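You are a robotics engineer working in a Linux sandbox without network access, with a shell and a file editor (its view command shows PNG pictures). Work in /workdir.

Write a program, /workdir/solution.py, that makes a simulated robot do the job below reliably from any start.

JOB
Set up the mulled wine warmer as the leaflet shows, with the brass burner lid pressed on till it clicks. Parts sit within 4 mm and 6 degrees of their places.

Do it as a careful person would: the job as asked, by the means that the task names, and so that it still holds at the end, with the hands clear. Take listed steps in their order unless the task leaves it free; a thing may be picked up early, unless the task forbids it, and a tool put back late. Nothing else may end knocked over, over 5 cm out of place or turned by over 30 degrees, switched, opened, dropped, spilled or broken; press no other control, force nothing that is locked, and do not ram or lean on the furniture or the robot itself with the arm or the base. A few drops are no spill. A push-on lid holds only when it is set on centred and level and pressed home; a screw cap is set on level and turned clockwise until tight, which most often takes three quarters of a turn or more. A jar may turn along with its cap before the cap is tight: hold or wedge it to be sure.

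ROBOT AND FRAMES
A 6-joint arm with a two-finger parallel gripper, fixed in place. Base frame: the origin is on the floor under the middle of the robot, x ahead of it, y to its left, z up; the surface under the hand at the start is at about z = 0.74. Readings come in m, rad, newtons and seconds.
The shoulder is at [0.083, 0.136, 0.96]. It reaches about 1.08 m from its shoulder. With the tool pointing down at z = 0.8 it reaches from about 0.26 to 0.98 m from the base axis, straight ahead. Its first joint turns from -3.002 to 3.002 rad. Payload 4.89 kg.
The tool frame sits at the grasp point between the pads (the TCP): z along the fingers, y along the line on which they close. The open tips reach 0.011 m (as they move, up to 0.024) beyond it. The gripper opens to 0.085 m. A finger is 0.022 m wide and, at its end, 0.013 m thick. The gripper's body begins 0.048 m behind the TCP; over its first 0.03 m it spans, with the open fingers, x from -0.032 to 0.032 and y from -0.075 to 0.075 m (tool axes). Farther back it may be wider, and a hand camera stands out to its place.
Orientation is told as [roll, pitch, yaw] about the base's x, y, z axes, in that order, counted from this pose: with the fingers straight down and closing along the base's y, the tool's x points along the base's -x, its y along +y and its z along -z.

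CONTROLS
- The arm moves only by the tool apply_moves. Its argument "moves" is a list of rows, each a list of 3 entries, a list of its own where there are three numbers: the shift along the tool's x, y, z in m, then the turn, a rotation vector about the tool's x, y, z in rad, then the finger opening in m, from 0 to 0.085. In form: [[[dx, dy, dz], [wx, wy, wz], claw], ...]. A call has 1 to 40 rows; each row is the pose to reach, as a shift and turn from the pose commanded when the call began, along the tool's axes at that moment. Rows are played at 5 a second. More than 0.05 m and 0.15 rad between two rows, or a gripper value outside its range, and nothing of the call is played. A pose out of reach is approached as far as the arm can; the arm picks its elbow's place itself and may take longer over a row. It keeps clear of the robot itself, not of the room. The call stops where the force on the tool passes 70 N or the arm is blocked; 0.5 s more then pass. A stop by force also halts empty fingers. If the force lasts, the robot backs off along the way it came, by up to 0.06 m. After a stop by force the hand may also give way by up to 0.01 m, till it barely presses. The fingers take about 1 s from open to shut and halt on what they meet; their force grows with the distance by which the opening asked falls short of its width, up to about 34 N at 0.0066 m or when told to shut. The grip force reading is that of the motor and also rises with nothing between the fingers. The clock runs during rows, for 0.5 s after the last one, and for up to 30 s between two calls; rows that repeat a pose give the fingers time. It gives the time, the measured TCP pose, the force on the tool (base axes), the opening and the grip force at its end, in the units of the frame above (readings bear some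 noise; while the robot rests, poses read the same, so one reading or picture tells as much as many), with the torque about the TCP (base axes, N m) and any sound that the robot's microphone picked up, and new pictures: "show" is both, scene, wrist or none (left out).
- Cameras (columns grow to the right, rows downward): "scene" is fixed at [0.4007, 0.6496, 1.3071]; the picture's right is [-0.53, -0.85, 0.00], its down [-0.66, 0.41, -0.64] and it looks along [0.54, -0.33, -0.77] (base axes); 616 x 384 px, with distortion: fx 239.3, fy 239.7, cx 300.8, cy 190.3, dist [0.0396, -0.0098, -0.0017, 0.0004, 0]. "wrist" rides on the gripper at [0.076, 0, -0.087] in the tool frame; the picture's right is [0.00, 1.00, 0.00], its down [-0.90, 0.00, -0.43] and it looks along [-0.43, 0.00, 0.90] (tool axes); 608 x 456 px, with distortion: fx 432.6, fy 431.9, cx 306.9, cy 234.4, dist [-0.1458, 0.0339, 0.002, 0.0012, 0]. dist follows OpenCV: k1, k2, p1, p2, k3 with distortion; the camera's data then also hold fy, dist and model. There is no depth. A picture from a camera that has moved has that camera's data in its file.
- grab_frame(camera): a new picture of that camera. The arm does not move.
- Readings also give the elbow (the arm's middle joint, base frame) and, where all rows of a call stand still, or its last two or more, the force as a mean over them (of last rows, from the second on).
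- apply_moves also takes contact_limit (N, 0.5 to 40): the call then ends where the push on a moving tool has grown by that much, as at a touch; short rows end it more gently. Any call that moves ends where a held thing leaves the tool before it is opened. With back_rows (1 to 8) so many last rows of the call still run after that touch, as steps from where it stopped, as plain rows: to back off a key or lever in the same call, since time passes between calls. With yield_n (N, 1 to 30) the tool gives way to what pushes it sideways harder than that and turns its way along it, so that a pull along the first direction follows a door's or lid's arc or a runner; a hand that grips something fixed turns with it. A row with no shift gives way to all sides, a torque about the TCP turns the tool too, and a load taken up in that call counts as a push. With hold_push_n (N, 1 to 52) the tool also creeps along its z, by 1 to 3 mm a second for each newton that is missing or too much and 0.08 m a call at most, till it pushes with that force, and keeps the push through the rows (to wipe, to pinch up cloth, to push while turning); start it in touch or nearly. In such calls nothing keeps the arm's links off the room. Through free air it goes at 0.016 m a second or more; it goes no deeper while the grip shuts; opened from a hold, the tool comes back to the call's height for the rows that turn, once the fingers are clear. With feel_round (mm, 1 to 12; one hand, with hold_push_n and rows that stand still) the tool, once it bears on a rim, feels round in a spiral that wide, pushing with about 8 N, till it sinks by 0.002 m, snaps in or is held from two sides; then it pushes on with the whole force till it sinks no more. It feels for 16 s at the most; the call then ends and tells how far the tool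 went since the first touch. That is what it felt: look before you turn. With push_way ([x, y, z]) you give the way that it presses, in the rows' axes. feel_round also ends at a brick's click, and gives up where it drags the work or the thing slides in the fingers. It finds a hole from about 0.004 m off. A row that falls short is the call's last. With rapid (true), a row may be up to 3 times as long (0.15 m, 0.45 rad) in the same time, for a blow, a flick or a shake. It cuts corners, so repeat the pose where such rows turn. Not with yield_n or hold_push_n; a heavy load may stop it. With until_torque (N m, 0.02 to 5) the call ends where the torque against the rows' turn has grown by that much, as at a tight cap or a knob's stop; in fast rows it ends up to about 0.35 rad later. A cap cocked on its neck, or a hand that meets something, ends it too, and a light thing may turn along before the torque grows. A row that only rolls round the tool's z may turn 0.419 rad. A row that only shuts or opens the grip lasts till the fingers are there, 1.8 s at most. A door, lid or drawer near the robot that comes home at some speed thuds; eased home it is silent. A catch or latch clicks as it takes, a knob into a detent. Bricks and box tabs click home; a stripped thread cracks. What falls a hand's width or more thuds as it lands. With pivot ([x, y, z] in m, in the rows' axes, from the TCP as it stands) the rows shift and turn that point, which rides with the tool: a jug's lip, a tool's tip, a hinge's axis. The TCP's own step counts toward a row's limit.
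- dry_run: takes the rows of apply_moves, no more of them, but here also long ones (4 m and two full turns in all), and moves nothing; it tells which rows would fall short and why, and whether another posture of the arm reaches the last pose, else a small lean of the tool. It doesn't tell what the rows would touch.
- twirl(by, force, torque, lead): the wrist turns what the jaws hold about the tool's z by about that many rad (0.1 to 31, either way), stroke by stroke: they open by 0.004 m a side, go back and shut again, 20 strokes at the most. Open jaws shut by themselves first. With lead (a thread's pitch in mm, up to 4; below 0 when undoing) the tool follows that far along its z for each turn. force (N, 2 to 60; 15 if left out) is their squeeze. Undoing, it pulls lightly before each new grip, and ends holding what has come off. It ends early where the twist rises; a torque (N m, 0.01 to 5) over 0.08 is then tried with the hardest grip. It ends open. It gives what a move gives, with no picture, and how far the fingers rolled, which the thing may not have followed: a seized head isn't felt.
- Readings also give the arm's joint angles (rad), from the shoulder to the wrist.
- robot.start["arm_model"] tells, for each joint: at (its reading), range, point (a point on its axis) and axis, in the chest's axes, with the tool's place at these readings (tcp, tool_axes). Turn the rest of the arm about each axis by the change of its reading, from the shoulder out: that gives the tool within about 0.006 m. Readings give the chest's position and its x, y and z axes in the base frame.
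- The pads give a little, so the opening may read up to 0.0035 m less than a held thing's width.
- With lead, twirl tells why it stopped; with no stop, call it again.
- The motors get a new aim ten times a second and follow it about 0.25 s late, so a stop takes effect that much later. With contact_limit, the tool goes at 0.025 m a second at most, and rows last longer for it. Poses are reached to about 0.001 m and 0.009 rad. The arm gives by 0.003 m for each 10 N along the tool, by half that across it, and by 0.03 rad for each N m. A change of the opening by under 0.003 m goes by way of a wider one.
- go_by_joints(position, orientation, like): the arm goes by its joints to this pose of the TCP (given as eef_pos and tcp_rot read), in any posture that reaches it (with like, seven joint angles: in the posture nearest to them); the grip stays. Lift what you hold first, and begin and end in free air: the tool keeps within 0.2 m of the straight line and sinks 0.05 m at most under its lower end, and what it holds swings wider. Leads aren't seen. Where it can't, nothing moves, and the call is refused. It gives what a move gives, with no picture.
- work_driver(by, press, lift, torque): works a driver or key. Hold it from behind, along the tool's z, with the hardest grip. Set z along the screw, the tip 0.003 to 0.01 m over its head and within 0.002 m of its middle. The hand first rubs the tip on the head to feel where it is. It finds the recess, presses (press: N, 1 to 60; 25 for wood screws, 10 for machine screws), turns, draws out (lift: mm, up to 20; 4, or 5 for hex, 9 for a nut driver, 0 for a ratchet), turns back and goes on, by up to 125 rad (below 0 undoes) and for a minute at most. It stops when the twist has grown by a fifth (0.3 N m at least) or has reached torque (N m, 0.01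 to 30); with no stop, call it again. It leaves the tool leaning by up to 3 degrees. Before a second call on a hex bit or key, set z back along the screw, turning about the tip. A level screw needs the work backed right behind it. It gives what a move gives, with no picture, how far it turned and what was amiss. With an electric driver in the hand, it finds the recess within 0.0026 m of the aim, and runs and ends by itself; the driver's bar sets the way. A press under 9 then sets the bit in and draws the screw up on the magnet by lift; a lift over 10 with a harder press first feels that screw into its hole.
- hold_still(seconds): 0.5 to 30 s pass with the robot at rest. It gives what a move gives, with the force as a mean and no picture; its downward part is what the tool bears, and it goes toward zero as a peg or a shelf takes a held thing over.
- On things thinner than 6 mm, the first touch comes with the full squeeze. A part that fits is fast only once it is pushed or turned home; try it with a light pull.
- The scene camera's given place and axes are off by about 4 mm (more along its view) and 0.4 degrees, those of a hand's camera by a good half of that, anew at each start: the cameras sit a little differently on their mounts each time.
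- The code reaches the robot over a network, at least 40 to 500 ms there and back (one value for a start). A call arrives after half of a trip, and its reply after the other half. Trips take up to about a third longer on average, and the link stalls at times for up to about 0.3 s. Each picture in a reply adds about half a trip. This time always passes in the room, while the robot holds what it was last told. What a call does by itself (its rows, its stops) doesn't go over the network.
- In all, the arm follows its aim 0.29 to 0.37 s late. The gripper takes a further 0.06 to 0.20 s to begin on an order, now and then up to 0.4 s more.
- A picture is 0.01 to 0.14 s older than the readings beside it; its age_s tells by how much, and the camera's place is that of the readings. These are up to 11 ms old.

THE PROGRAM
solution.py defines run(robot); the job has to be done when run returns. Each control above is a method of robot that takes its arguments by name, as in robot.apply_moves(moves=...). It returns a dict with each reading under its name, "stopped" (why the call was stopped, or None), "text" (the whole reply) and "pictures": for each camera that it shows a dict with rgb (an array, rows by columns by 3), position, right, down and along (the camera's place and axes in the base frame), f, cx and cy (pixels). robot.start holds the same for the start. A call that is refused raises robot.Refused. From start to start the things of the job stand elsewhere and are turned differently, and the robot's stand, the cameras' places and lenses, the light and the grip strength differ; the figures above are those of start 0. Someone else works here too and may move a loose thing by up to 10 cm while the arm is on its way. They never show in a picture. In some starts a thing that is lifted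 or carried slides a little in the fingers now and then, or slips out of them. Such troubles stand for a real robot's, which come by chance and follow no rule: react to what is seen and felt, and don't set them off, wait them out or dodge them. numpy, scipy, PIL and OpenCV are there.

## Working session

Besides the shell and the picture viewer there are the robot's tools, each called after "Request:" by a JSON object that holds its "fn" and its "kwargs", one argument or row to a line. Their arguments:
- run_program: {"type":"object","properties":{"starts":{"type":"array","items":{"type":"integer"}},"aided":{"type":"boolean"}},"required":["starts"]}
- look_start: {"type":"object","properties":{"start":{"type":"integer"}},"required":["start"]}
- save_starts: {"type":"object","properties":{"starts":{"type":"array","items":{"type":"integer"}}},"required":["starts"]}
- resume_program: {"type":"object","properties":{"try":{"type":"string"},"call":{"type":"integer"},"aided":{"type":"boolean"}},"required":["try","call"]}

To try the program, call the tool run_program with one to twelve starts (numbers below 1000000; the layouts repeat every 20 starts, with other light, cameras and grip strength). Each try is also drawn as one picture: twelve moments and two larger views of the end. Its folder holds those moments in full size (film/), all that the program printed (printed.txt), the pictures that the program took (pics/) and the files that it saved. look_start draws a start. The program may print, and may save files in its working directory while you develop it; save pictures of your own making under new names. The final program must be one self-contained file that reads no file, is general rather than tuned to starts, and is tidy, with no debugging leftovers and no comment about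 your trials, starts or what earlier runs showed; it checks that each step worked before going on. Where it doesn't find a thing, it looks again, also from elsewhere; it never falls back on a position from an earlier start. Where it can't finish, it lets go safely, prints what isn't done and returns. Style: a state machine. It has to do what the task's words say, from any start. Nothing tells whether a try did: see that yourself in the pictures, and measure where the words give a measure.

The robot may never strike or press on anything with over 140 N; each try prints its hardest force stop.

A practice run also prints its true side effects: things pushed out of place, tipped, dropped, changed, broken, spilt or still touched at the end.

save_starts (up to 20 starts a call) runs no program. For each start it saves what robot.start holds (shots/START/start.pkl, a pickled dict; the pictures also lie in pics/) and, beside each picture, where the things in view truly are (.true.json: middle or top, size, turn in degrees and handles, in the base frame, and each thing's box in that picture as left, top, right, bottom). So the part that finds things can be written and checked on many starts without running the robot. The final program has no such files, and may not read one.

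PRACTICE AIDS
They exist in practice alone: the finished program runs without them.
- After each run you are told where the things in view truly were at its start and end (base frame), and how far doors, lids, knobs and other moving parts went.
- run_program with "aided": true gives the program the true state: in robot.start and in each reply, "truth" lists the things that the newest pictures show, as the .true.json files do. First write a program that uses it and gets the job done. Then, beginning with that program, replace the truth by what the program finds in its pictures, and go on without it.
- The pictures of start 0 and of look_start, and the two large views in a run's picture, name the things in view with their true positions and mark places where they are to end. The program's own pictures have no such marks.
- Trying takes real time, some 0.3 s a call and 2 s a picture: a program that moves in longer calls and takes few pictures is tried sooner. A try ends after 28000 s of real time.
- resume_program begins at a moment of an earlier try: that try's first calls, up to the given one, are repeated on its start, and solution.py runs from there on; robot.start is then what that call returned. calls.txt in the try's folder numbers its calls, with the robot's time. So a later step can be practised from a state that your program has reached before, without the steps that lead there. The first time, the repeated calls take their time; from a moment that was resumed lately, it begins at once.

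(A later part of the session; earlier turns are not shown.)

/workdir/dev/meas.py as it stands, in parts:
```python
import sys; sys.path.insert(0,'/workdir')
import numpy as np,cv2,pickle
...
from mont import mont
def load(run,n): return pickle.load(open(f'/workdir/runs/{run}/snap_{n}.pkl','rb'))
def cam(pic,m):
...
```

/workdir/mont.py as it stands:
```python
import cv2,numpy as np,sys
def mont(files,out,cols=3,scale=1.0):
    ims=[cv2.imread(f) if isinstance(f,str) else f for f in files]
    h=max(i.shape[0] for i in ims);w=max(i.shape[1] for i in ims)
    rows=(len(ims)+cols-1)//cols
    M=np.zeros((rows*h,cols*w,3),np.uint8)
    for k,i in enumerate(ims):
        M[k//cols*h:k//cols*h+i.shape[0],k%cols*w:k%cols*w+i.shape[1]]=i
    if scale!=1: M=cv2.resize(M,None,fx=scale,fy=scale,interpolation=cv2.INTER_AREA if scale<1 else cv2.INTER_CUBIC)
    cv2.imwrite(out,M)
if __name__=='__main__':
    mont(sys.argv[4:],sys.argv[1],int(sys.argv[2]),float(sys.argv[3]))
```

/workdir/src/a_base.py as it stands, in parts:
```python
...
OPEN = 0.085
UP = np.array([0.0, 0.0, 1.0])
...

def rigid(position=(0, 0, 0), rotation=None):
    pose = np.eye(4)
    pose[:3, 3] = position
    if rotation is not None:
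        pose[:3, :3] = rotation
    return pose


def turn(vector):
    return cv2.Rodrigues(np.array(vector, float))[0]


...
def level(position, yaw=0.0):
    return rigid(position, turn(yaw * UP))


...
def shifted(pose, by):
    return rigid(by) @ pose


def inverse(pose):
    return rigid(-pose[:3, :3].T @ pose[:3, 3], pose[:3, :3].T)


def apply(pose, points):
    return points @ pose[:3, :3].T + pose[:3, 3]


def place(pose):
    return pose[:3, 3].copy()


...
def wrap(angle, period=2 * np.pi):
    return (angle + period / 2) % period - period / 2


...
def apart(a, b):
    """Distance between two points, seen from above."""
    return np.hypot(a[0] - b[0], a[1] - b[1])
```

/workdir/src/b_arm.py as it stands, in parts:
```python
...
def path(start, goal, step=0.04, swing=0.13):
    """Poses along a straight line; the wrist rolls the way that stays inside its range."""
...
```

View /tmp/a.png

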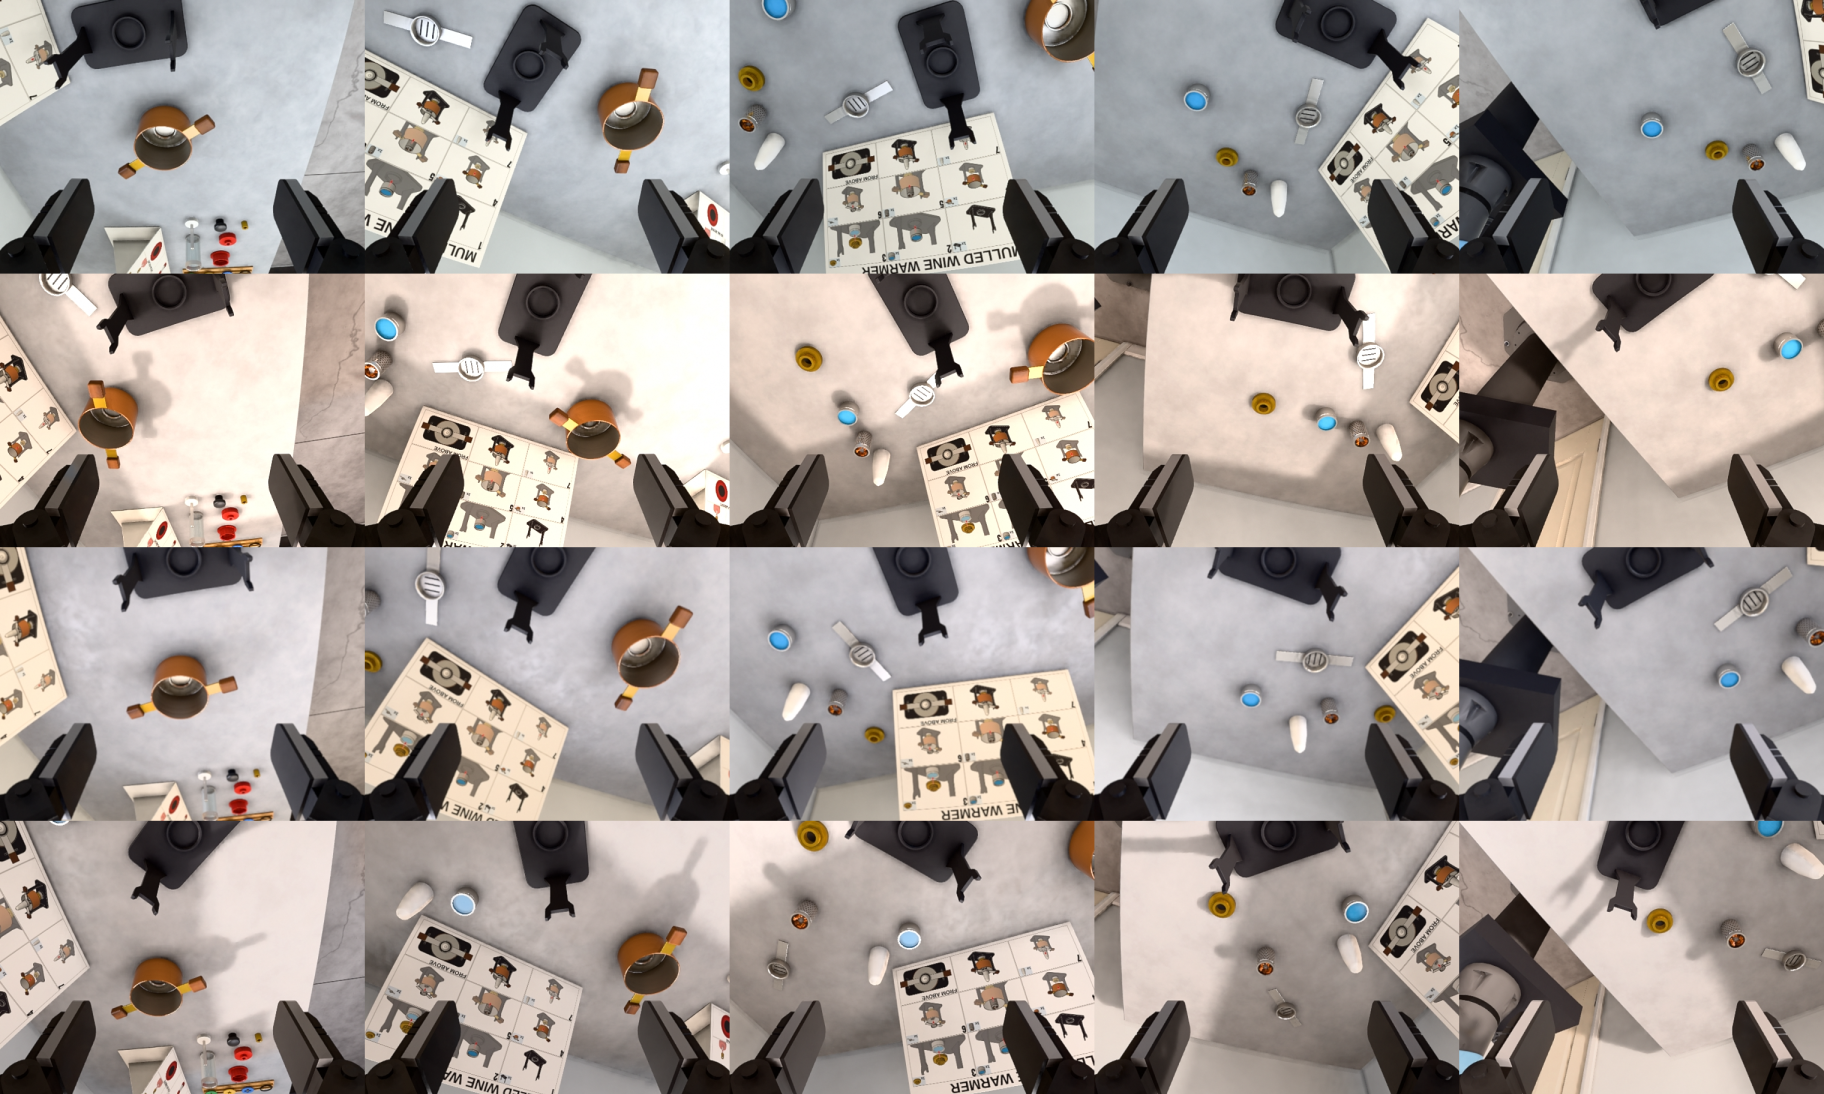

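View /tmp/b.png

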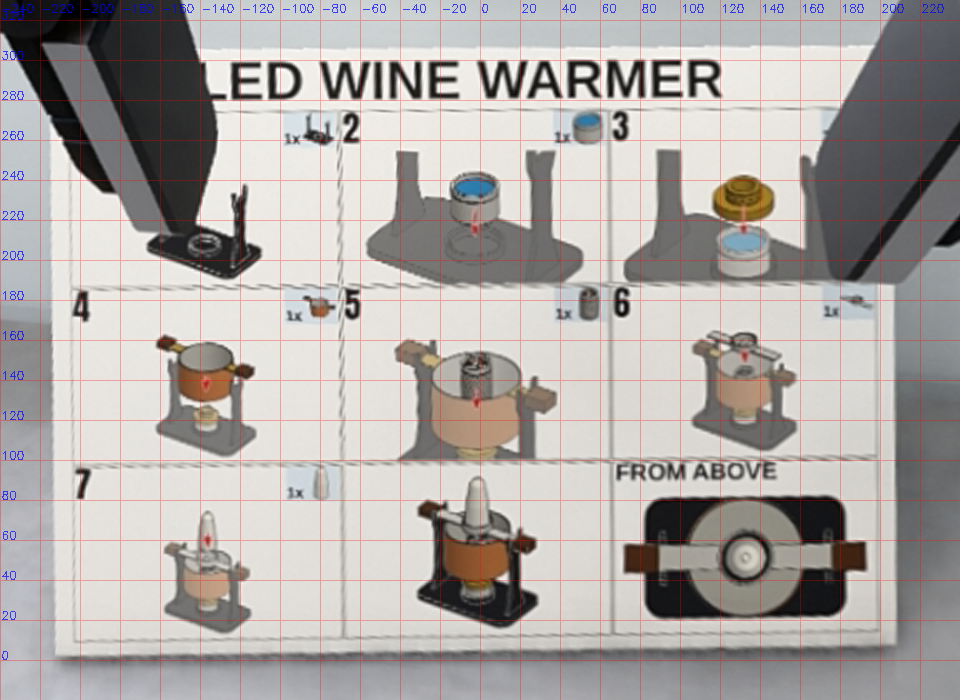

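```bash
cd /workdir/src; cat > c_shapes.py <<'E'
# ---------------------------------------------------------------- shapes
# A shape's frame is at the middle of its underside, z up, x along its length.

def circle(radius, z, count=40):
    angles = np.arange(count) * 2 * np.pi / count
    return np.column_stack([radius * np.cos(angles), radius * np.sin(angles), np.full(count, z)])


def lathe(*profile):
    """A convex round body from (radius, z) pairs."""
    return np.vstack([circle(radius, z, 48) for radius, z in profile])


def box(xs, ys, zs):
    return np.array([[x, y, z] for x in xs for y in ys for z in zs], float)


def both_ends(points):
    return [points, points * [-1, -1, 1]]


def rim(radius, z, count=40):
    """An edge is an array of points, each followed by its tangent."""
    points = circle(radius, z, count)
    return np.hstack([points, np.cross(UP, points) / radius])


def ridge(start, end, count=8):
    start, end = np.array(start, float), np.array(end, float)
    points = start + np.outer((np.arange(count) + 0.5) / count, end - start)
    return np.hstack([points, np.tile((end - start) / np.linalg.norm(end - start), (count, 1))])


@dataclass(eq=False)
class Shape:
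    pieces: list                                    # convex bodies, as their corners
    edges: list = field(default_factory=list)       # edges that show inside the outline
    paint: list = field(default_factory=list)       # (colour, points that have it)
    period: float = 0.0                             # turn after which it looks the same; 0: round
    core: "Shape" = None                            # what looks the same at any turn
    core_offset: float = 0.006                      # how far the core may be found from the middle
    contrast: int = 0                               # -1: darker than what is around it

    @property
    def corners(self):
        return np.vstack(self.pieces)


def make_stand():
    plate = np.vstack([circle(0.02, z, 24) + [x, y, 0] for z in (0.0, 0.01)
                       for x in (-0.08, 0.08) for y in (-0.04, 0.04)])
    pieces = [plate]
    for outline in ([(0.025, 0.01), (0.0135, 0.048)], [(0.0135, 0.048), (0.0135, 0.125)],
                    [(0.0135, 0.125), (0.0207, 0.142), (0.0207, 0.15)]):
        pieces += both_ends(np.vstack([box((0.076, 0.082), (-y, y), [z]) for y, z in outline]))
    prong = [(0.0133, 0.15), (0.0207, 0.15), (0.0207, 0.17), (0.017, 0.17), (0.0133, 0.16)]
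    for side in (-1, 1):
        pieces += both_ends(np.vstack([box((0.076, 0.082), [side * y], [z]) for y, z in prong]))
    dark = ("dark", np.vstack([circle(0.05, 0.01, 12), circle(0.036, 0.01, 8)]))
    core = Shape([], paint=[dark, ("light", circle(0.125, 0.0, 16))])
    return Shape(pieces, paint=[dark], period=np.pi, core=core, core_offset=0.04, contrast=-1)


def make_kettle():
    body = lathe((0.054, 0.0), (0.058, 0.005), (0.06, 0.081))
    arm = box((0.059, 0.088), (-0.012, 0.012), (0.078, 0.081))
    block = np.vstack([box((0.087, 0.12), (-0.012, 0.012), (0.075, 0.087)),
                       box((0.089, 0.118), (-0.014, 0.014), (0.075, 0.087)),
                       box((0.089, 0.118), (-0.012, 0.012), (0.073, 0.089))])
    lip = rim(0.058, 0.081, 72)
    copper = ("copper", circle(0.059, 0.081, 24))
    paint = [("brass", np.vstack(both_ends(box((0.066, 0.074), (-0.005, 0.005), [0.081])))),
             ("copper", np.vstack(both_ends(box((0.097, 0.11), (-0.005, 0.005), [0.089]))))]
    return Shape([body, *both_ends(arm), *both_ends(block)], [lip], paint, np.pi,
                 Shape([body], [lip[::3]], [copper]), 0.009)


def make_cradle():
    ring = lathe((0.0275, 0.0), (0.0275, 0.017))
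    strip = box((-0.085, 0.085), (-0.012, 0.012), (0.0, 0.003))
    rims = [rim(0.0275, 0.017), rim(0.0245, 0.017)]
    steel = ("plain", circle(0.014, 0.003, 8))
    return Shape([ring, strip], rims, [steel], np.pi, Shape([ring], rims, [steel]))


def on_leaflet(points):
    """Points given across and up the leaflet's face, which leans back."""
    across, up = np.array(points, float).T
    return np.column_stack([across - 0.134, up * 0.5, up * 0.866])


def make_leaflet():
    """Its frame is on its lower edge, under the dark picture "from above"."""
    board = on_leaflet([(x, y) for x in (-0.21, 0.21) for y in (0.0, 0.305)])
    foot = box((-0.344, 0.076), (0.0, 0.193), [0.0])
    frame = [ridge(*on_leaflet(ends)) for ends in (
        [(0.09, 0.02), (0.178, 0.02)], [(0.09, 0.079), (0.178, 0.079)],
        [(0.084, 0.024), (0.084, 0.04)], [(0.184, 0.024), (0.184, 0.04)])]
    ink = on_leaflet([(x, y) for x in (0.092, 0.176) for y in (0.028, 0.036, 0.064, 0.072)]
                     + [(-0.016, 0.028), (0.016, 0.025), (-0.154, 0.209), (-0.122, 0.2)])
    paper = on_leaflet([(x, y) for x in (-0.18, -0.09, -0.05, 0.05) for y in (0.025, 0.05, 0.07)])
    pot = on_leaflet([(-0.006, 0.047), (0.006, 0.047), (-0.137, 0.137)])
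    core = Shape([], paint=[("dark", circle(0.042, 0.043, 16)), ("light", circle(0.075, 0.043, 12))])
    return Shape([np.vstack([board, foot])], frame, [("dark", ink), ("light", paper), ("copper", pot)],
                 2 * np.pi, core, 0.04)


SHAPES = {
    "stand": make_stand(),
    "leaflet": make_leaflet(),
    "kettle": make_kettle(),
    "cup": Shape([lathe((0.022, 0.0), (0.024, 0.002), (0.024, 0.034))],
                 [rim(0.024, 0.034), rim(0.021, 0.034)], [("blue", circle(0.012, 0.032, 8))]),
    "lid": Shape([lathe((0.0275, 0.0), (0.0275, 0.01)), lathe((0.016, 0.01), (0.016, 0.022))],
                 [rim(0.011, 0.022)], [("brass", circle(0.022, 0.01, 12))]),
    "basket": Shape([lathe((0.017, 0.0), (0.019, 0.002), (0.019, 0.05)), lathe((0.02, 0.05), (0.02, 0.058))],
                    [rim(0.02, 0.058), rim(0.017, 0.058)], [("copper", circle(0.011, 0.055, 10))]),
    "cradle": make_cradle(),
    "loaf": Shape([lathe((0.023, 0.0), (0.0205, 0.045), (0.0137, 0.086), (0.004, 0.102))],
                  paint=[("smooth", np.outer((0.01, 0.03, 0.05, 0.07, 0.085), UP))]),
}


def finger_pieces(opening):
    """The two fingers with their links, in the tool's frame."""
    half = opening / 2
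    tip = 0.024 - 0.013 * (opening / OPEN) ** 2.3
    pad = box((-0.0115, 0.0115), (half, half + 0.014), (tip - 0.04, tip))
    link = box((-0.02, 0.02), (half, half + 0.036), (tip - 0.06, tip - 0.036))
    return both_ends(pad) + both_ends(link)


E
cat > d_vision.py <<'E'
# ---------------------------------------------------------------- pictures

def ramp(value, low, high):
    return np.clip((value - low) / (high - low), 0, 1).astype(np.float32)


def nudge(six):
    return rigid(six[:3], turn(six[3:6]))


class View:
    """A picture with its camera. mount is how far the camera sits from its stated place."""

    DIRECTIONS = 12

    def __init__(self, picture, mount=None, hand=None, opening=OPEN):
        axes = np.column_stack([picture["right"], picture["down"], picture["along"]])
        self.stated = rigid(picture["position"], Rotation.from_matrix(axes).as_matrix())
        self.mount = np.zeros(6) if mount is None else mount
        self.hand = hand
        self.focal = np.array([picture["f"], picture.get("fy", picture["f"])])
        self.centre = np.array([picture["cx"], picture["cy"]])
        self.dist = np.array(picture.get("dist", np.zeros(5)), float)
        self.rgb = np.asarray(picture["rgb"])[:, :, :3]
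        self.size = np.array(self.rgb.shape[1::-1])
        self.blocked = np.zeros(self.rgb.shape[:2], np.uint8)
        if hand is not None:
            self.block([apply(hand, piece) for piece in finger_pieces(opening)])
        smooth = cv2.GaussianBlur(self.rgb.astype(np.float32), (0, 0), 0.8)
        self.slope = np.stack([cv2.Sobel(smooth, cv2.CV_32F, 1 - k, k, ksize=3) / 8 for k in (0, 1)], -1)
        steepness = np.sqrt((self.slope ** 2).sum((2, 3)))
        self.noise = max(0.5, np.median(steepness[(self.blocked == 0) & (self.rgb.min(2) < 250)]))
        self.maps = {}

    @property
    def pose(self):
        return self.stated @ nudge(self.mount)

    def flat(self, points, pose=None):
        """Undistorted picture coordinates of points, and their depth."""
        local = apply(inverse(self.pose if pose is None else pose), points)
        return local[..., :2] / np.maximum(local[..., 2:], 0.005), local[..., 2]

    def project(self, points, pose=None):
        flat, _ = self.flat(points, pose)
        x, y = flat[..., 0], flat[..., 1]
        k1, k2, p1, p2, k3 = self.dist
        r = np.minimum(x * x + y * y, 3.0)
        gain = 1 + r * (k1 + r * (k2 + r * k3))
        return self.centre + self.focal * np.stack([x * gain + 2 * p1 * x * y + p2 * (r + 2 * x * x),
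                                                    y * gain + 2 * p2 * x * y + p1 * (r + 2 * y * y)], -1)

    def on_plane(self, pixels, z):
        """Where the pixels' rays meet a level plane; far off where they don't."""
        matrix = np.array([[self.focal[0], 0, self.centre[0]], [0, self.focal[1], self.centre[1]], [0, 0, 1]])
        flat = cv2.undistortPoints(pixels.reshape(-1, 1, 2).astype(float), matrix, self.dist)[:, 0]
        rays = np.column_stack([flat, np.ones(len(flat))]) @ self.pose[:3, :3].T
        return place(self.pose) + rays * (z - self.pose[2, 3]) / np.minimum(rays[:, 2:], -0.01)

    def mask(self, pieces):
        mask = np.zeros_like(self.blocked)
        for piece in pieces:
            if self.flat(piece)[1].max() > 0.02:
                pixels = np.clip(self.project(piece), -3000, 3000).round().astype(np.int32)
                cv2.fillConvexPoly(mask, cv2.convexHull(pixels), 1)
        return mask

    def block(self, pieces):
        """Marks what these bodies hide."""
        self.blocked |= cv2.dilate(self.mask(pieces), np.ones((7, 7), np.uint8))

    def index(self, pixels):
        """Rows and columns of pixels, and which of them can be seen."""
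        whole = np.clip(pixels, 0, self.size - 1).round().astype(int)
        inside = ((pixels > 2) & (pixels < self.size - 3)).all(-1)
        return whole[..., 1], whole[..., 0], inside & (self.blocked[whole[..., 1], whole[..., 0]] == 0)

    def colour(self, name):
        """For each pixel, from 0 to 1, how much it has this colour."""
        if name not in self.maps:
            rgb = cv2.GaussianBlur(self.rgb.astype(np.float32), (0, 0), 0.7)
            grey = rgb.mean(2)
            white = np.median(rgb[grey >= np.percentile(grey, 55)], axis=0)
            hue, saturation, value = cv2.split(cv2.cvtColor(rgb / white, cv2.COLOR_RGB2HSV))
            tinted = ramp(saturation, 0.22, 0.4) * ramp(value, 0.08, 0.16)
            light = ramp(value, 0.42, 0.58)
            edges = cv2.GaussianBlur(np.sqrt((self.slope ** 2).sum((2, 3))), (0, 0), 1.5)
            self.maps.update(
                dark=(1 - light) * (1 - tinted * ramp(saturation, 0.4, 0.6)),
                light=light * (1 - tinted),
                plain=1 - ramp(saturation, 0.35, 0.55),
                smooth=ramp(value, 0.5, 0.7) * (1 - tinted) * (1 - ramp(edges - self.noise, 6, 14)),
                blue=ramp(saturation, 0.1, 0.25) * ramp(abs(hue - 205), 35, 20) * ramp(value, 0.2, 0.35),
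                brass=tinted * ramp(abs(hue - 46), 16, 10),
                copper=tinted * ramp(abs(wrap(hue - 20, 360)), 22, 15))
        return self.maps[name]

    def edge_maps(self, slack):
        """For each direction and pixel, from 0 to 1: is an edge that faces this way near?"""
        if slack not in self.maps:
            gx, gy = self.slope[..., 0], self.slope[..., 1]
            xx, yy, xy = (gx * gx).sum(2), (gy * gy).sum(2), (gx * gy).sum(2)
            steep, facing = np.sqrt(xx + yy), 0.5 * np.arctan2(2 * xy, xx - yy)
            steep = np.maximum(steep - 0.7 * cv2.GaussianBlur(steep, (0, 0), 3) - self.noise, 0)
            strength = steep / (steep + 1.5 * self.noise + 0.5)
            disc = cv2.getStructuringElement(cv2.MORPH_ELLIPSE, (2 * slack + 1,) * 2)
            maps = np.stack([
                cv2.dilate(strength * np.maximum(np.cos(2 * (facing - k * np.pi / self.DIRECTIONS)), 0) ** 2, disc)
                for k in range(self.DIRECTIONS)])
            self.maps[slack] = maps - 0.5 * np.roll(maps, self.DIRECTIONS // 2, axis=0)
        return self.maps[slack]

    def nearest_edges(self, pixels, normals, reach, contrast):
        """How far along each normal the likeliest edge lies, and whether there is one."""
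        steps = np.arange(-reach - 0.5, reach + 0.75, 0.5)
        along = (pixels[:, None] + normals[:, None] * steps[:, None]).astype(np.float32)
        slope = np.stack([cv2.remap(np.ascontiguousarray(self.slope[..., k]), along[..., 0], along[..., 1],
                                    cv2.INTER_CUBIC, borderMode=cv2.BORDER_REPLICATE) for k in (0, 1)], -1)
        across = np.einsum("nsck,nk->nsc", slope, normals)
        steep = np.linalg.norm(across, axis=2)
        askew = np.linalg.norm(np.einsum("nsck,nk->nsc", slope, normals[:, ::-1] * [1, -1]), axis=2)
        middle = steep[:, 1:-1]
        peak = (middle >= steep[:, 2:]) & (middle > steep[:, :-2]) & (middle > 2.2 * self.noise)
        peak &= (askew[:, 1:-1] < 0.6 * middle) & (contrast[:, None] * across.sum(2)[:, 1:-1] <= 0)
        merit = peak * np.sqrt(middle) * np.exp(-0.5 * (steps[1:-1] / (0.6 * reach)) ** 2)
        best, each = merit.argmax(1) + 1, np.arange(len(pixels))
        before, at, after = (steep[each, best + k] for k in (-1, 0, 1))
        offset = steps[best] + 0.25 * (before - after) / np.minimum(before - 2 * at + after, -1e-6)
        return offset, merit.max(1) > 0


def trace(view, shape, pose, spacing=4.0):
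    """The shape's outline and inner edges as this view has them.

    Gives points in the shape's frame, their pixels, their normals in the picture
    (outward on the outline) and the contrast to be expected at each.
    """
    hulls = []
    for piece in shape.pieces:
        flat = view.flat(apply(pose, piece))[0] * view.focal
        order = cv2.convexHull(flat.astype(np.float32), returnPoints=False)[:, 0]
        if len(order) > 2:
            hulls.append((piece[order], flat[order]))
    runs = []
    for corners, flat in hulls:
        sides = np.roll(corners, -1, 0) - corners
        lengths = np.linalg.norm(np.roll(flat, -1, 0) - flat, axis=1)
        ends = np.cumsum(lengths)
        marks = np.arange(spacing / 2, ends[-1], max(spacing, ends[-1] / 400))
        side = np.searchsorted(ends, marks)
        points = corners[side] + sides[side] * (1 - (ends[side] - marks) / lengths[side])[:, None]
        seen = view.flat(apply(pose, points))[0] * view.focal
        free = np.ones(len(points), bool)
        for _, other in hulls:
            if other is not flat:
                way = np.roll(other, -1, 0) - other
                way /= np.linalg.norm(way, axis=1, keepdims=True) + 1e-9
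                to = seen[:, None] - other
                free &= (way[:, 0] * to[..., 1] - way[:, 1] * to[..., 0]).min(1) < -0.7
        tangents = sides[side] / np.linalg.norm(sides[side], axis=1, keepdims=True)
        runs.append(np.column_stack([points, tangents, np.full(len(points), shape.contrast)])[free])
    runs += [np.column_stack([edge, np.zeros(len(edge))]) for edge in shape.edges]
    runs = np.vstack(runs + [np.zeros((0, 7))])
    pixels = view.project(apply(pose, runs[:, :3]))
    way = view.project(apply(pose, runs[:, :3] + 1e-4 * runs[:, 3:6])) - pixels
    normals = way[:, ::-1] * [1, -1] / (np.linalg.norm(way, axis=1, keepdims=True) + 1e-12)
    return runs[:, :3], pixels, normals, runs[:, 6]


def seen_mean(values, seen):
    """Mean over the last axis of what can be seen; less where under 70 % can."""
    return (values * seen).sum(-1) / np.maximum(seen.sum(-1), 0.7 * seen.shape[-1])


def paint_scores(view, shape, pose, shifts):
    scores = []
    for name, points in shape.paint:
        rows, columns, seen = view.index(view.project(apply(pose, points) + shifts[:, None]))
        scores.append(seen_mean(view.colour(name)[rows, columns], seen))
    return np.mean(scores, axis=0)


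def scan(view, shape, pose, shifts, slack, most=70):
    """How well edges and colours agree with the shape at each shift from a pose."""
    paint = paint_scores(view, shape, pose, shifts)
    points, _, normals, _ = trace(view, shape, pose)
    if not len(points):
        return paint
    keep = np.linspace(0, len(points) - 1, min(most, len(points))).astype(int)
    facing = np.round(np.arctan2(normals[keep, 1], normals[keep, 0]) / np.pi * View.DIRECTIONS).astype(int)
    likely = paint > 0.25
    rows, columns, seen = view.index(view.project(apply(pose, points[keep]) + shifts[likely, None]))
    scores = np.zeros(len(shifts))
    scores[likely] = seen_mean(view.edge_maps(slack)[facing % View.DIRECTIONS, rows, columns], seen)
    return scores * (0.3 + 0.7 * paint)


def grid(reach, step):
    ticks = np.arange(-round(reach / step), round(reach / step) + 1) * step
    return box(ticks, ticks, [0.0])


def pixel_size(view, point):
    return np.linalg.norm(point - place(view.pose)) / view.focal[0]


def search_near(view, shape, pose, reach, swing=np.pi):
    """The best pose within a reach and a turn about the vertical from a given one."""
    pixel = pixel_size(view, place(pose))
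    step = max(2.5 * pixel, reach / 9)
    slack = int(np.clip(round(0.6 * step / pixel), 1, 6))
    shifts, yaws = grid(reach, step), [0.0]
    if shape.period:
        swing = min(swing, shape.period / 2)
        yaw_step = np.clip(1.6 * step / np.abs(shape.corners[:, 0]).max(), 0.03, 0.15)
        yaws = np.arange(-swing, swing + 1e-6, yaw_step)
    best = (-1.0, pose)
    for yaw in yaws:
        turned = rigid(place(pose), turn(yaw * UP) @ pose[:3, :3])
        scores = scan(view, shape, turned, shifts, slack)
        if scores.max() > best[0]:
            best = (scores.max(), shifted(turned, shifts[scores.argmax()]))
    return best[1]


def candidates(view, shape, z, allowed, count):
    """The likeliest places in the whole picture for a shape that stands at height z."""
    core, stride, tile = shape.core or shape, 3, 24
    columns, rows = np.meshgrid(*[np.arange(0, size, stride) for size in view.size])
    places = view.on_plane(np.stack([columns, rows], -1), z).reshape(*rows.shape, 3)
    usable = allowed(places) & (np.linalg.norm(places - place(view.pose), axis=2) < 1.6)
    scores = np.zeros(rows.shape)
    for top in range(0, rows.shape[0], tile):
        for left in range(0, rows.shape[1], tile):
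            part = np.s_[top:top + tile, left:left + tile]
            spots = places[part][usable[part]]
            if len(spots):
                middle = spots.mean(0)
                scores[part][usable[part]] = scan(view, core, level(middle), spots - middle, 2, 50)
    found = []
    peaks = (scores == maximum_filter(scores, 5)) & (scores > 0.1)
    for spot in places[peaks][np.argsort(-scores[peaks], kind="stable")]:
        if all(apart(spot, other) > max(0.02, shape.core_offset) for other in found):
            found.append(spot)
            if len(found) == count:
                break
    return found


ON_TABLE = (0.02, 0.02, 1e-5, 1e-5, 1e-5, 0.3)
MOUNT_SPREAD = np.array([0.002] * 3 + [0.004] * 3)


def moved(pose, six):
    """A pose shifted along, and turned about, the base's axes."""
    return rigid(place(pose) + six[:3], turn(six[3:6]) @ pose[:3, :3])


def fit(items, spread=ON_TABLE, reaches=(5, 3, 2, 2), mount=None):
    """Refines the poses of (shape, pose, views) items on the edges in their views.

    spread is how far each pose may be off (shift, turn). With mount, the place of
    the camera that took the views is refined too.
    """
    spreads = np.concatenate([spread] * len(items) + [MOUNT_SPREAD] * (mount is not None))
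    values = np.zeros(len(spreads))
    if mount is not None:
        values[-6:] = mount

    def misses(values, matches):
        result = []
        for number, view, points, targets, normals in matches:
            camera = view.pose if mount is None else view.stated @ nudge(values[-6:])
            pose = moved(items[number][1], values[6 * number:])
            result.append(((view.project(apply(pose, points), camera) - targets) * normals).sum(1))
        return np.concatenate(result)

    for reach in reaches:
        matches = []
        for number, (shape, pose, views) in enumerate(items):
            for view in views:
                points, pixels, normals, contrast = trace(view, shape, moved(pose, values[6 * number:]))
                seen = np.flatnonzero(view.index(pixels)[2])
                if len(seen):
                    offset, found = view.nearest_edges(pixels[seen], normals[seen], reach, contrast[seen])
                    seen, offset = seen[found], offset[found, None]
                    matches.append((number, view, points[seen], pixels[seen] + offset * normals[seen], normals[seen]))
        if not matches:
            break
        miss = misses(values, matches)
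        slopes = np.column_stack([(misses(values + 1e-5 * unit, matches) - miss) / 1e-5 * size
                                  for unit, size in zip(np.eye(len(values)), spreads)])
        change = np.zeros(len(values))
        for width in reach * np.array([1.0, 0.5, 0.3, 0.25, 0.25]):
            weights = 0.5 / (1 + ((miss + slopes @ change) / width) ** 2)
            change = -np.linalg.solve(slopes.T @ (slopes * weights[:, None]) + np.eye(len(values)),
                                      slopes.T @ (weights * miss) + values / spreads)
        values += change * spreads
        if mount is not None:
            mount[:] = values[-6:]
    return [moved(pose, values[6 * number:]) for number, (_, pose, _) in enumerate(items)]


def agreement(view, shape, pose):
    """The share of the shape's edges that the view bears out, less for wrong colours,
    and the share of them that is in sight."""
    _, pixels, normals, contrast = trace(view, shape, pose)
    seen = view.index(pixels)[2]
    if seen.sum() < 12:
        return 0.0, 0.0
    offset, found = view.nearest_edges(pixels[seen], normals[seen], 2, contrast[seen])
    edges = (found * ramp(abs(offset), 1.6, 0.7)).mean()
    colours = []
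    for name, points in shape.paint:
        rows, columns, shown = view.index(view.project(apply(pose, points)))
        colours += list(view.colour(name)[rows, columns][shown])
    return edges * (ramp(np.mean(colours), 0.0, 0.6) if colours else 0.7), seen.mean()


E
cd ../dev; cat > ds.py <<'E'
import sys,pickle,glob,time; sys.path.insert(0,'/workdir')
from mont import mont
for f in ('a_base','b_arm','c_shapes','d_vision'): exec(compile(open(f'/workdir/src/{f}.py').read(),f,'exec'))
def snap(run,n,mount=None):
    d=pickle.load(open(f'{run}/snap_{n}.pkl','rb'));pic=d['pic']
    if pic['rgb'].ndim<3: pic['rgb']=cv2.imdecode(pic['rgb'],1)[:,:,::-1]
    hand=d['hand'] if 'hand' in d else rigid(d['p'],d['R'])
    v=View(pic,mount,hand,d['opening']) if pic['f']>400 else View(pic)
    v.truth={t['name'].split()[-1]:t for t in d['truth'] or []}
    return v
def tpose(n,t):
    p=level(np.array([*t['centre'][:2],t['foot_top_z'][0]]),np.radians(t['yaw']))
    if n=='leaflet': p=p@rigid([.134,-.0965,0])
    return p
def truth(run):
    T={}
    for f in glob.glob(run+'/snap_*.pkl'):
        for t in pickle.load(open(f,'rb'))['truth']:
            if 'leaflet' in t['name'] and t['size'][0]!=.42: continue
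            T[t['name'].split()[-1]]=t
    return {n:tpose(n,t) for n,t in T.items() if n in SHAPES}
def draw(v,items,S=2,crop=None):
    im=v.rgb[:,:,::-1].copy();e=cv2.morphologyEx(v.blocked,cv2.MORPH_GRADIENT,np.ones((2,2),np.uint8))>0;im[e]=(0,255,255)
    im=cv2.resize(im,None,fx=S,fy=S,interpolation=cv2.INTER_CUBIC);al=[]
    for sh,p in items:
        _,px,nm,c=trace(v,sh,p);s=v.index(px)[2]
        if not s.any(): continue
        px,nm,c=px[s],nm[s],c[s];o,f=v.nearest_edges(px,nm,2,c);al.append(px)
        for q,g in zip((px+.5)*S-.5,f&(abs(o)<1)): cv2.circle(im,(int(q[0]*16),int(q[1]*16)),int(9*S**.7),(0,200,0) if g else (255,0,255),-1,cv2.LINE_AA,4)
    if crop and al:
        u=np.vstack(al);lo=np.maximum((u.min(0)-crop)*S,0).astype(int);hi=((u.max(0)+crop)*S).astype(int);im=im[lo[1]:hi[1],lo[0]:hi[0]]
    return im
RUNS=[r for r in sorted(glob.glob('/workdir/runs/00[89]_*')) if not r.endswith('25')]
E
cat > t1.py <<'E'
from ds import *
PAN=['pan%d'%k for k in range(5)]
for run in RUNS[:int(sys.argv[1])]:
    T=truth(run);m=np.zeros(6);t0=time.time()
    V={n:snap(run,n,m) for n in PAN+['cal0','cal1','kettle','cup','lid','basket','cradle','loaf']}
    sv=[V[n] for n in PAN+['cal0','cal1']]
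    t1=time.time()
    P,=fit([(SHAPES['stand'],T['stand'],sv)],(.02,.02,.002,1e-5,1e-5,.3),(9,6,4,3,2,2),m)
    s=f"{run[-2:]} m {(m*1e3).round(1)} stand {((place(P)-place(T['stand']))*1e3).round(1)} q {np.mean([agreement(v,SHAPES['stand'],P)[0] for v in sv]):.2f} t {t1-t0:.1f} {time.time()-t1:.1f}\n    "
    ims=[draw(V['cal0'],[(SHAPES['stand'],P)],1),draw(V['pan2'],[(SHAPES[n],T[n]) for n in T],1)]
    for n in ['kettle','cup','lid','basket','cradle','loaf']:
        Q,=fit([(SHAPES[n],T[n],[V[n]])])
        s+=f"{n[:3]} {((place(Q)-place(T[n]))*1e3).round(1)[:2]} {agreement(V[n],SHAPES[n],Q)[0]:.2f} "
        ims.append(draw(V[n],[(SHAPES[n],Q)],2 if n in('kettle','cradle') else 4,8)[:456,:608])
    print(s)
mont(ims,'/tmp/a.png',3)
E
python3 t1.py 19
```

```text
20 m [ 2.4  0.7  0.8 -1.4  2.7 -1.2] stand [-0.3  0.5 -2. ] q 0.76 t 1.1 1.8
    ket [ 0.  -0.1] 0.84 cup [ 0.3 -0.2] 0.93 lid [-0.2  0.2] 0.97 bas [0.8 0.1] 0.94 cra [ 0.5 -0.5] 0.76 loa [2.1 0.6] 0.81 
21 m [-3.5  0.1  3.5 -4.2  6.1  0. ] stand [-0.   0.8 -1.9] q 0.74 t 0.9 2.1
    ket [ 0.3 -2.2] 0.90 cup [-1.  -1.1] 0.95 lid [-0.8 -0.9] 0.96 bas [-1.3 -1.2] 0.93 cra [ 0.3 -1. ] 0.81 loa [ 0.3 -1.6] 0.93 
22 m [ 4.   3.9 -0.7  5.6 -4.6  3. ] stand [-0.7 -0.3 -5.8] q 0.67 t 1.4 2.1
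    ket [0.3 1.6] 0.52 cup [0.8 0.6] 0.87 lid [1.  0.2] 0.66 bas [1.2 0.2] 0.90 cra [1.1 0. ] 0.76 loa [ 2.1 -0.2] 0.89 
23 m [-2.3  5.3  0.2  2.3 10.4  0.8] stand [ 1.1 -0.9 -0.5] q 0.66 t 0.9 2.0
    ket [ 0.1 -2.9] 0.67 cup [-0.3  0.5] 0.52 lid [ 1. -3.] 0.97 bas [-0.1  0.9] 0.54 cra [ 1.  -2.4] 0.85 loa [ 1.  -3.6] 0.83 
24 m [ 1.1  1.4  0.7 -1.2  1.5 -0. ] stand [-0.2 -0.6 -0.2] q 0.72 t 0.9 2.0
    ket [ 1.  -0.4] 0.78 cup [ 1.4 -0.8] 0.85 lid [ 1.1 -0.6] 0.96 bas [ 1.3 -0.3] 0.91 cra [0.4 1. ] 0.60 loa [ 2. -1.] 0.73 
26 m [ 0.2  2.7 -0.7 -6.3  3.3 -1.5] stand [-0.5  0.4  9.8] q 0.63 t 0.8 1.8
    ket [ 3.  -0.4] 0.65 cup [ 0.9 -0. ] 0.48 lid [-0.4  1.1] 0.55 bas [ 1.2 -1. ] 0.59 cra [ 1.  -0.3] 0.49 loa [ 0.5 -0.2] 0.46 
27 m [-0.1  0.3  0.4 -5.6  0.8  4.6] stand [ 0.3  0.1 -2.4] q 0.75 t 0.8 1.5
    ket [-1.5 -0.3] 0.75 cup [-0.2 -0.4] 0.94 lid [-0.3 -0. ] 0.91 bas [-0.4 -0.3] 0.95 cra [-0.5 -0.5] 0.85 loa [ 0.3 -0.9] 0.91 
28 m [ 1.9  2.9  0.2  7.3 -1.9  0.9] stand [-0.5  0.6 -2.4] q 0.65 t 1.0 1.8
    ket [ 0.6 -0.4] 0.64 cup [ 1.5 -0.5] 0.92 lid [ 1.5 -0.3] 0.93 bas [ 1.3 -1.2] 0.87 cra [ 1.5 -0.8] 0.78 loa [ 2. -1.] 0.87 
29 m [ 2.4  1.1 -1.5 -0.4 -6.4 -4.3] stand [-0.6 -0.3 -4.6] q 0.75 t 0.9 1.9
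    ket [-1.2  0.9] 0.56 cup [-0.3  0.9] 0.89 lid [0.1 0.9] 0.87 bas [0.3 0.6] 0.88 cra [1.  0.4] 0.72 loa [0.5 0.5] 0.99 
30 m [-0.3  4.4  1.5  4.7  4.9 -2.4] stand [0.5 0.3 2.4] q 0.67 t 0.9 2.3
    ket [3.  0.2] 0.58 cup [-0.3 -0.6] 0.59 lid [ 2.4 -2.4] 0.97 bas [1.2 0.3] 0.51 cra [ 1.7 -2.7] 0.75 loa [ 1.9 -0.6] 0.38 
31 m [ 0.   4.2 -1.  -8.7 -0.4 -1.3] stand [-1.1  0.7  7.3] q 0.57 t 0.9 2.1
    ket [ 3.  -0.3] 0.80 cup [-0.4 -0.2] 0.51 lid [ 3.1 -1.1] 0.98 bas [-0.5  0.4] 0.53 cra [ 0.  -1.7] 0.62 loa [ 2.8 -3.5] 0.94 
32 m [ 0.4  0.8 -0.9 -1.8 -0.5  3.2] stand [-0.1 -0.2 -0.7] q 0.75 t 0.8 1.9
    ket [1.  0.8] 0.82 cup [0.9 0.7] 0.89 lid [1.  0.7] 0.91 bas [1.1 0.1] 0.91 cra [1.8 0.9] 0.79 loa [2.3 0.9] 0.82 
33 m [-3.9  2.7  1.5 -4.1  6.   2.8] stand [ 1.2 -0.7 -0.6] q 0.67 t 0.8 1.9
    ket [-1.  -1.9] 0.74 cup [-1.4 -1.6] 0.97 lid [-1.1 -1.3] 0.94 bas [-1.3 -1.4] 0.90 cra [-1.3 -1.4] 0.75 loa [-1.2 -1.2] 1.00 
34 m [ 2.2  5.3  2.   1.8 -2.1 -6. ] stand [-1.2  0.3  1. ] q 0.63 t 0.8 2.2
    ket [1.4 0.8] 0.44 cup [-1.1  0.6] 0.54 lid [ 1.9 -1.1] 0.96 bas [-0.1  1.1] 0.53 cra [ 1.9 -0.8] 0.84 loa [ 1.4 -2.4] 0.86 
35 m [-0.3 -2.6  3.2 -5.2  0.8 -2.8] stand [-0.7  0.3 -0.4] q 0.74 t 0.8 2.2
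    ket [-0.5 -0.3] 0.79 cup [0.7 0.2] 0.92 lid [-0.1 -0.5] 0.97 bas [-0.3  0.2] 0.95 cra [0.6 0.2] 0.83 loa [ 1.5 -0.1] 0.84 
36 m [ 1.8 -0.8 -2.8 -0.8  4.7  1.7] stand [ 0.6  0.2 -1.2] q 0.75 t 0.8 2.1
    ket [-0.4 -0.2] 0.86 cup [-0.2  0.2] 0.94 lid [0.3 0.7] 0.96 bas [0.6 0.4] 0.89 cra [0.5 0.3] 0.80 loa [ 1.3 -0.3] 0.99 
37 m [ 3.1 -0.6  3.1 -5.9 -8.   2.1] stand [-0.3  0.1 -2.7] q 0.72 t 0.8 1.8
    ket [-1.8  0.4] 0.61 cup [-0.3  0.9] 0.90 lid [-1.   1.1] 0.98 bas [-0.   1.9] 0.95 cra [-0.5  1.2] 0.83 loa [0.1 1.3] 0.95 
38 m [-2.6 -1.1  1.1  3.   2.7  0.3] stand [-0.  -0.4 -3.9] q 0.69 t 0.8 1.9
    ket [-1.7  0. ] 0.76 cup [-0.6 -0.7] 0.94 lid [-1.2 -0.1] 0.95 bas [-0.4 -0.6] 0.94 cra [-1.3 -0.4] 0.75 loa [-0.9 -1.3] 0.98 
39 m [-1.6 -1.8  0.6 -1.4  3.3 -0.1] stand [ 0.1 -1.2 -2.3] q 0.67 t 0.8 1.8
    ket [-0. -2.] 0.75 cup [-0.4 -1. ] 0.93 lid [ 0.2 -1.2] 0.89 bas [ 0. -1.] 0.94 cra [-0.4 -0.7] 0.82 loa [ 0.4 -1.3] 0.88 
```

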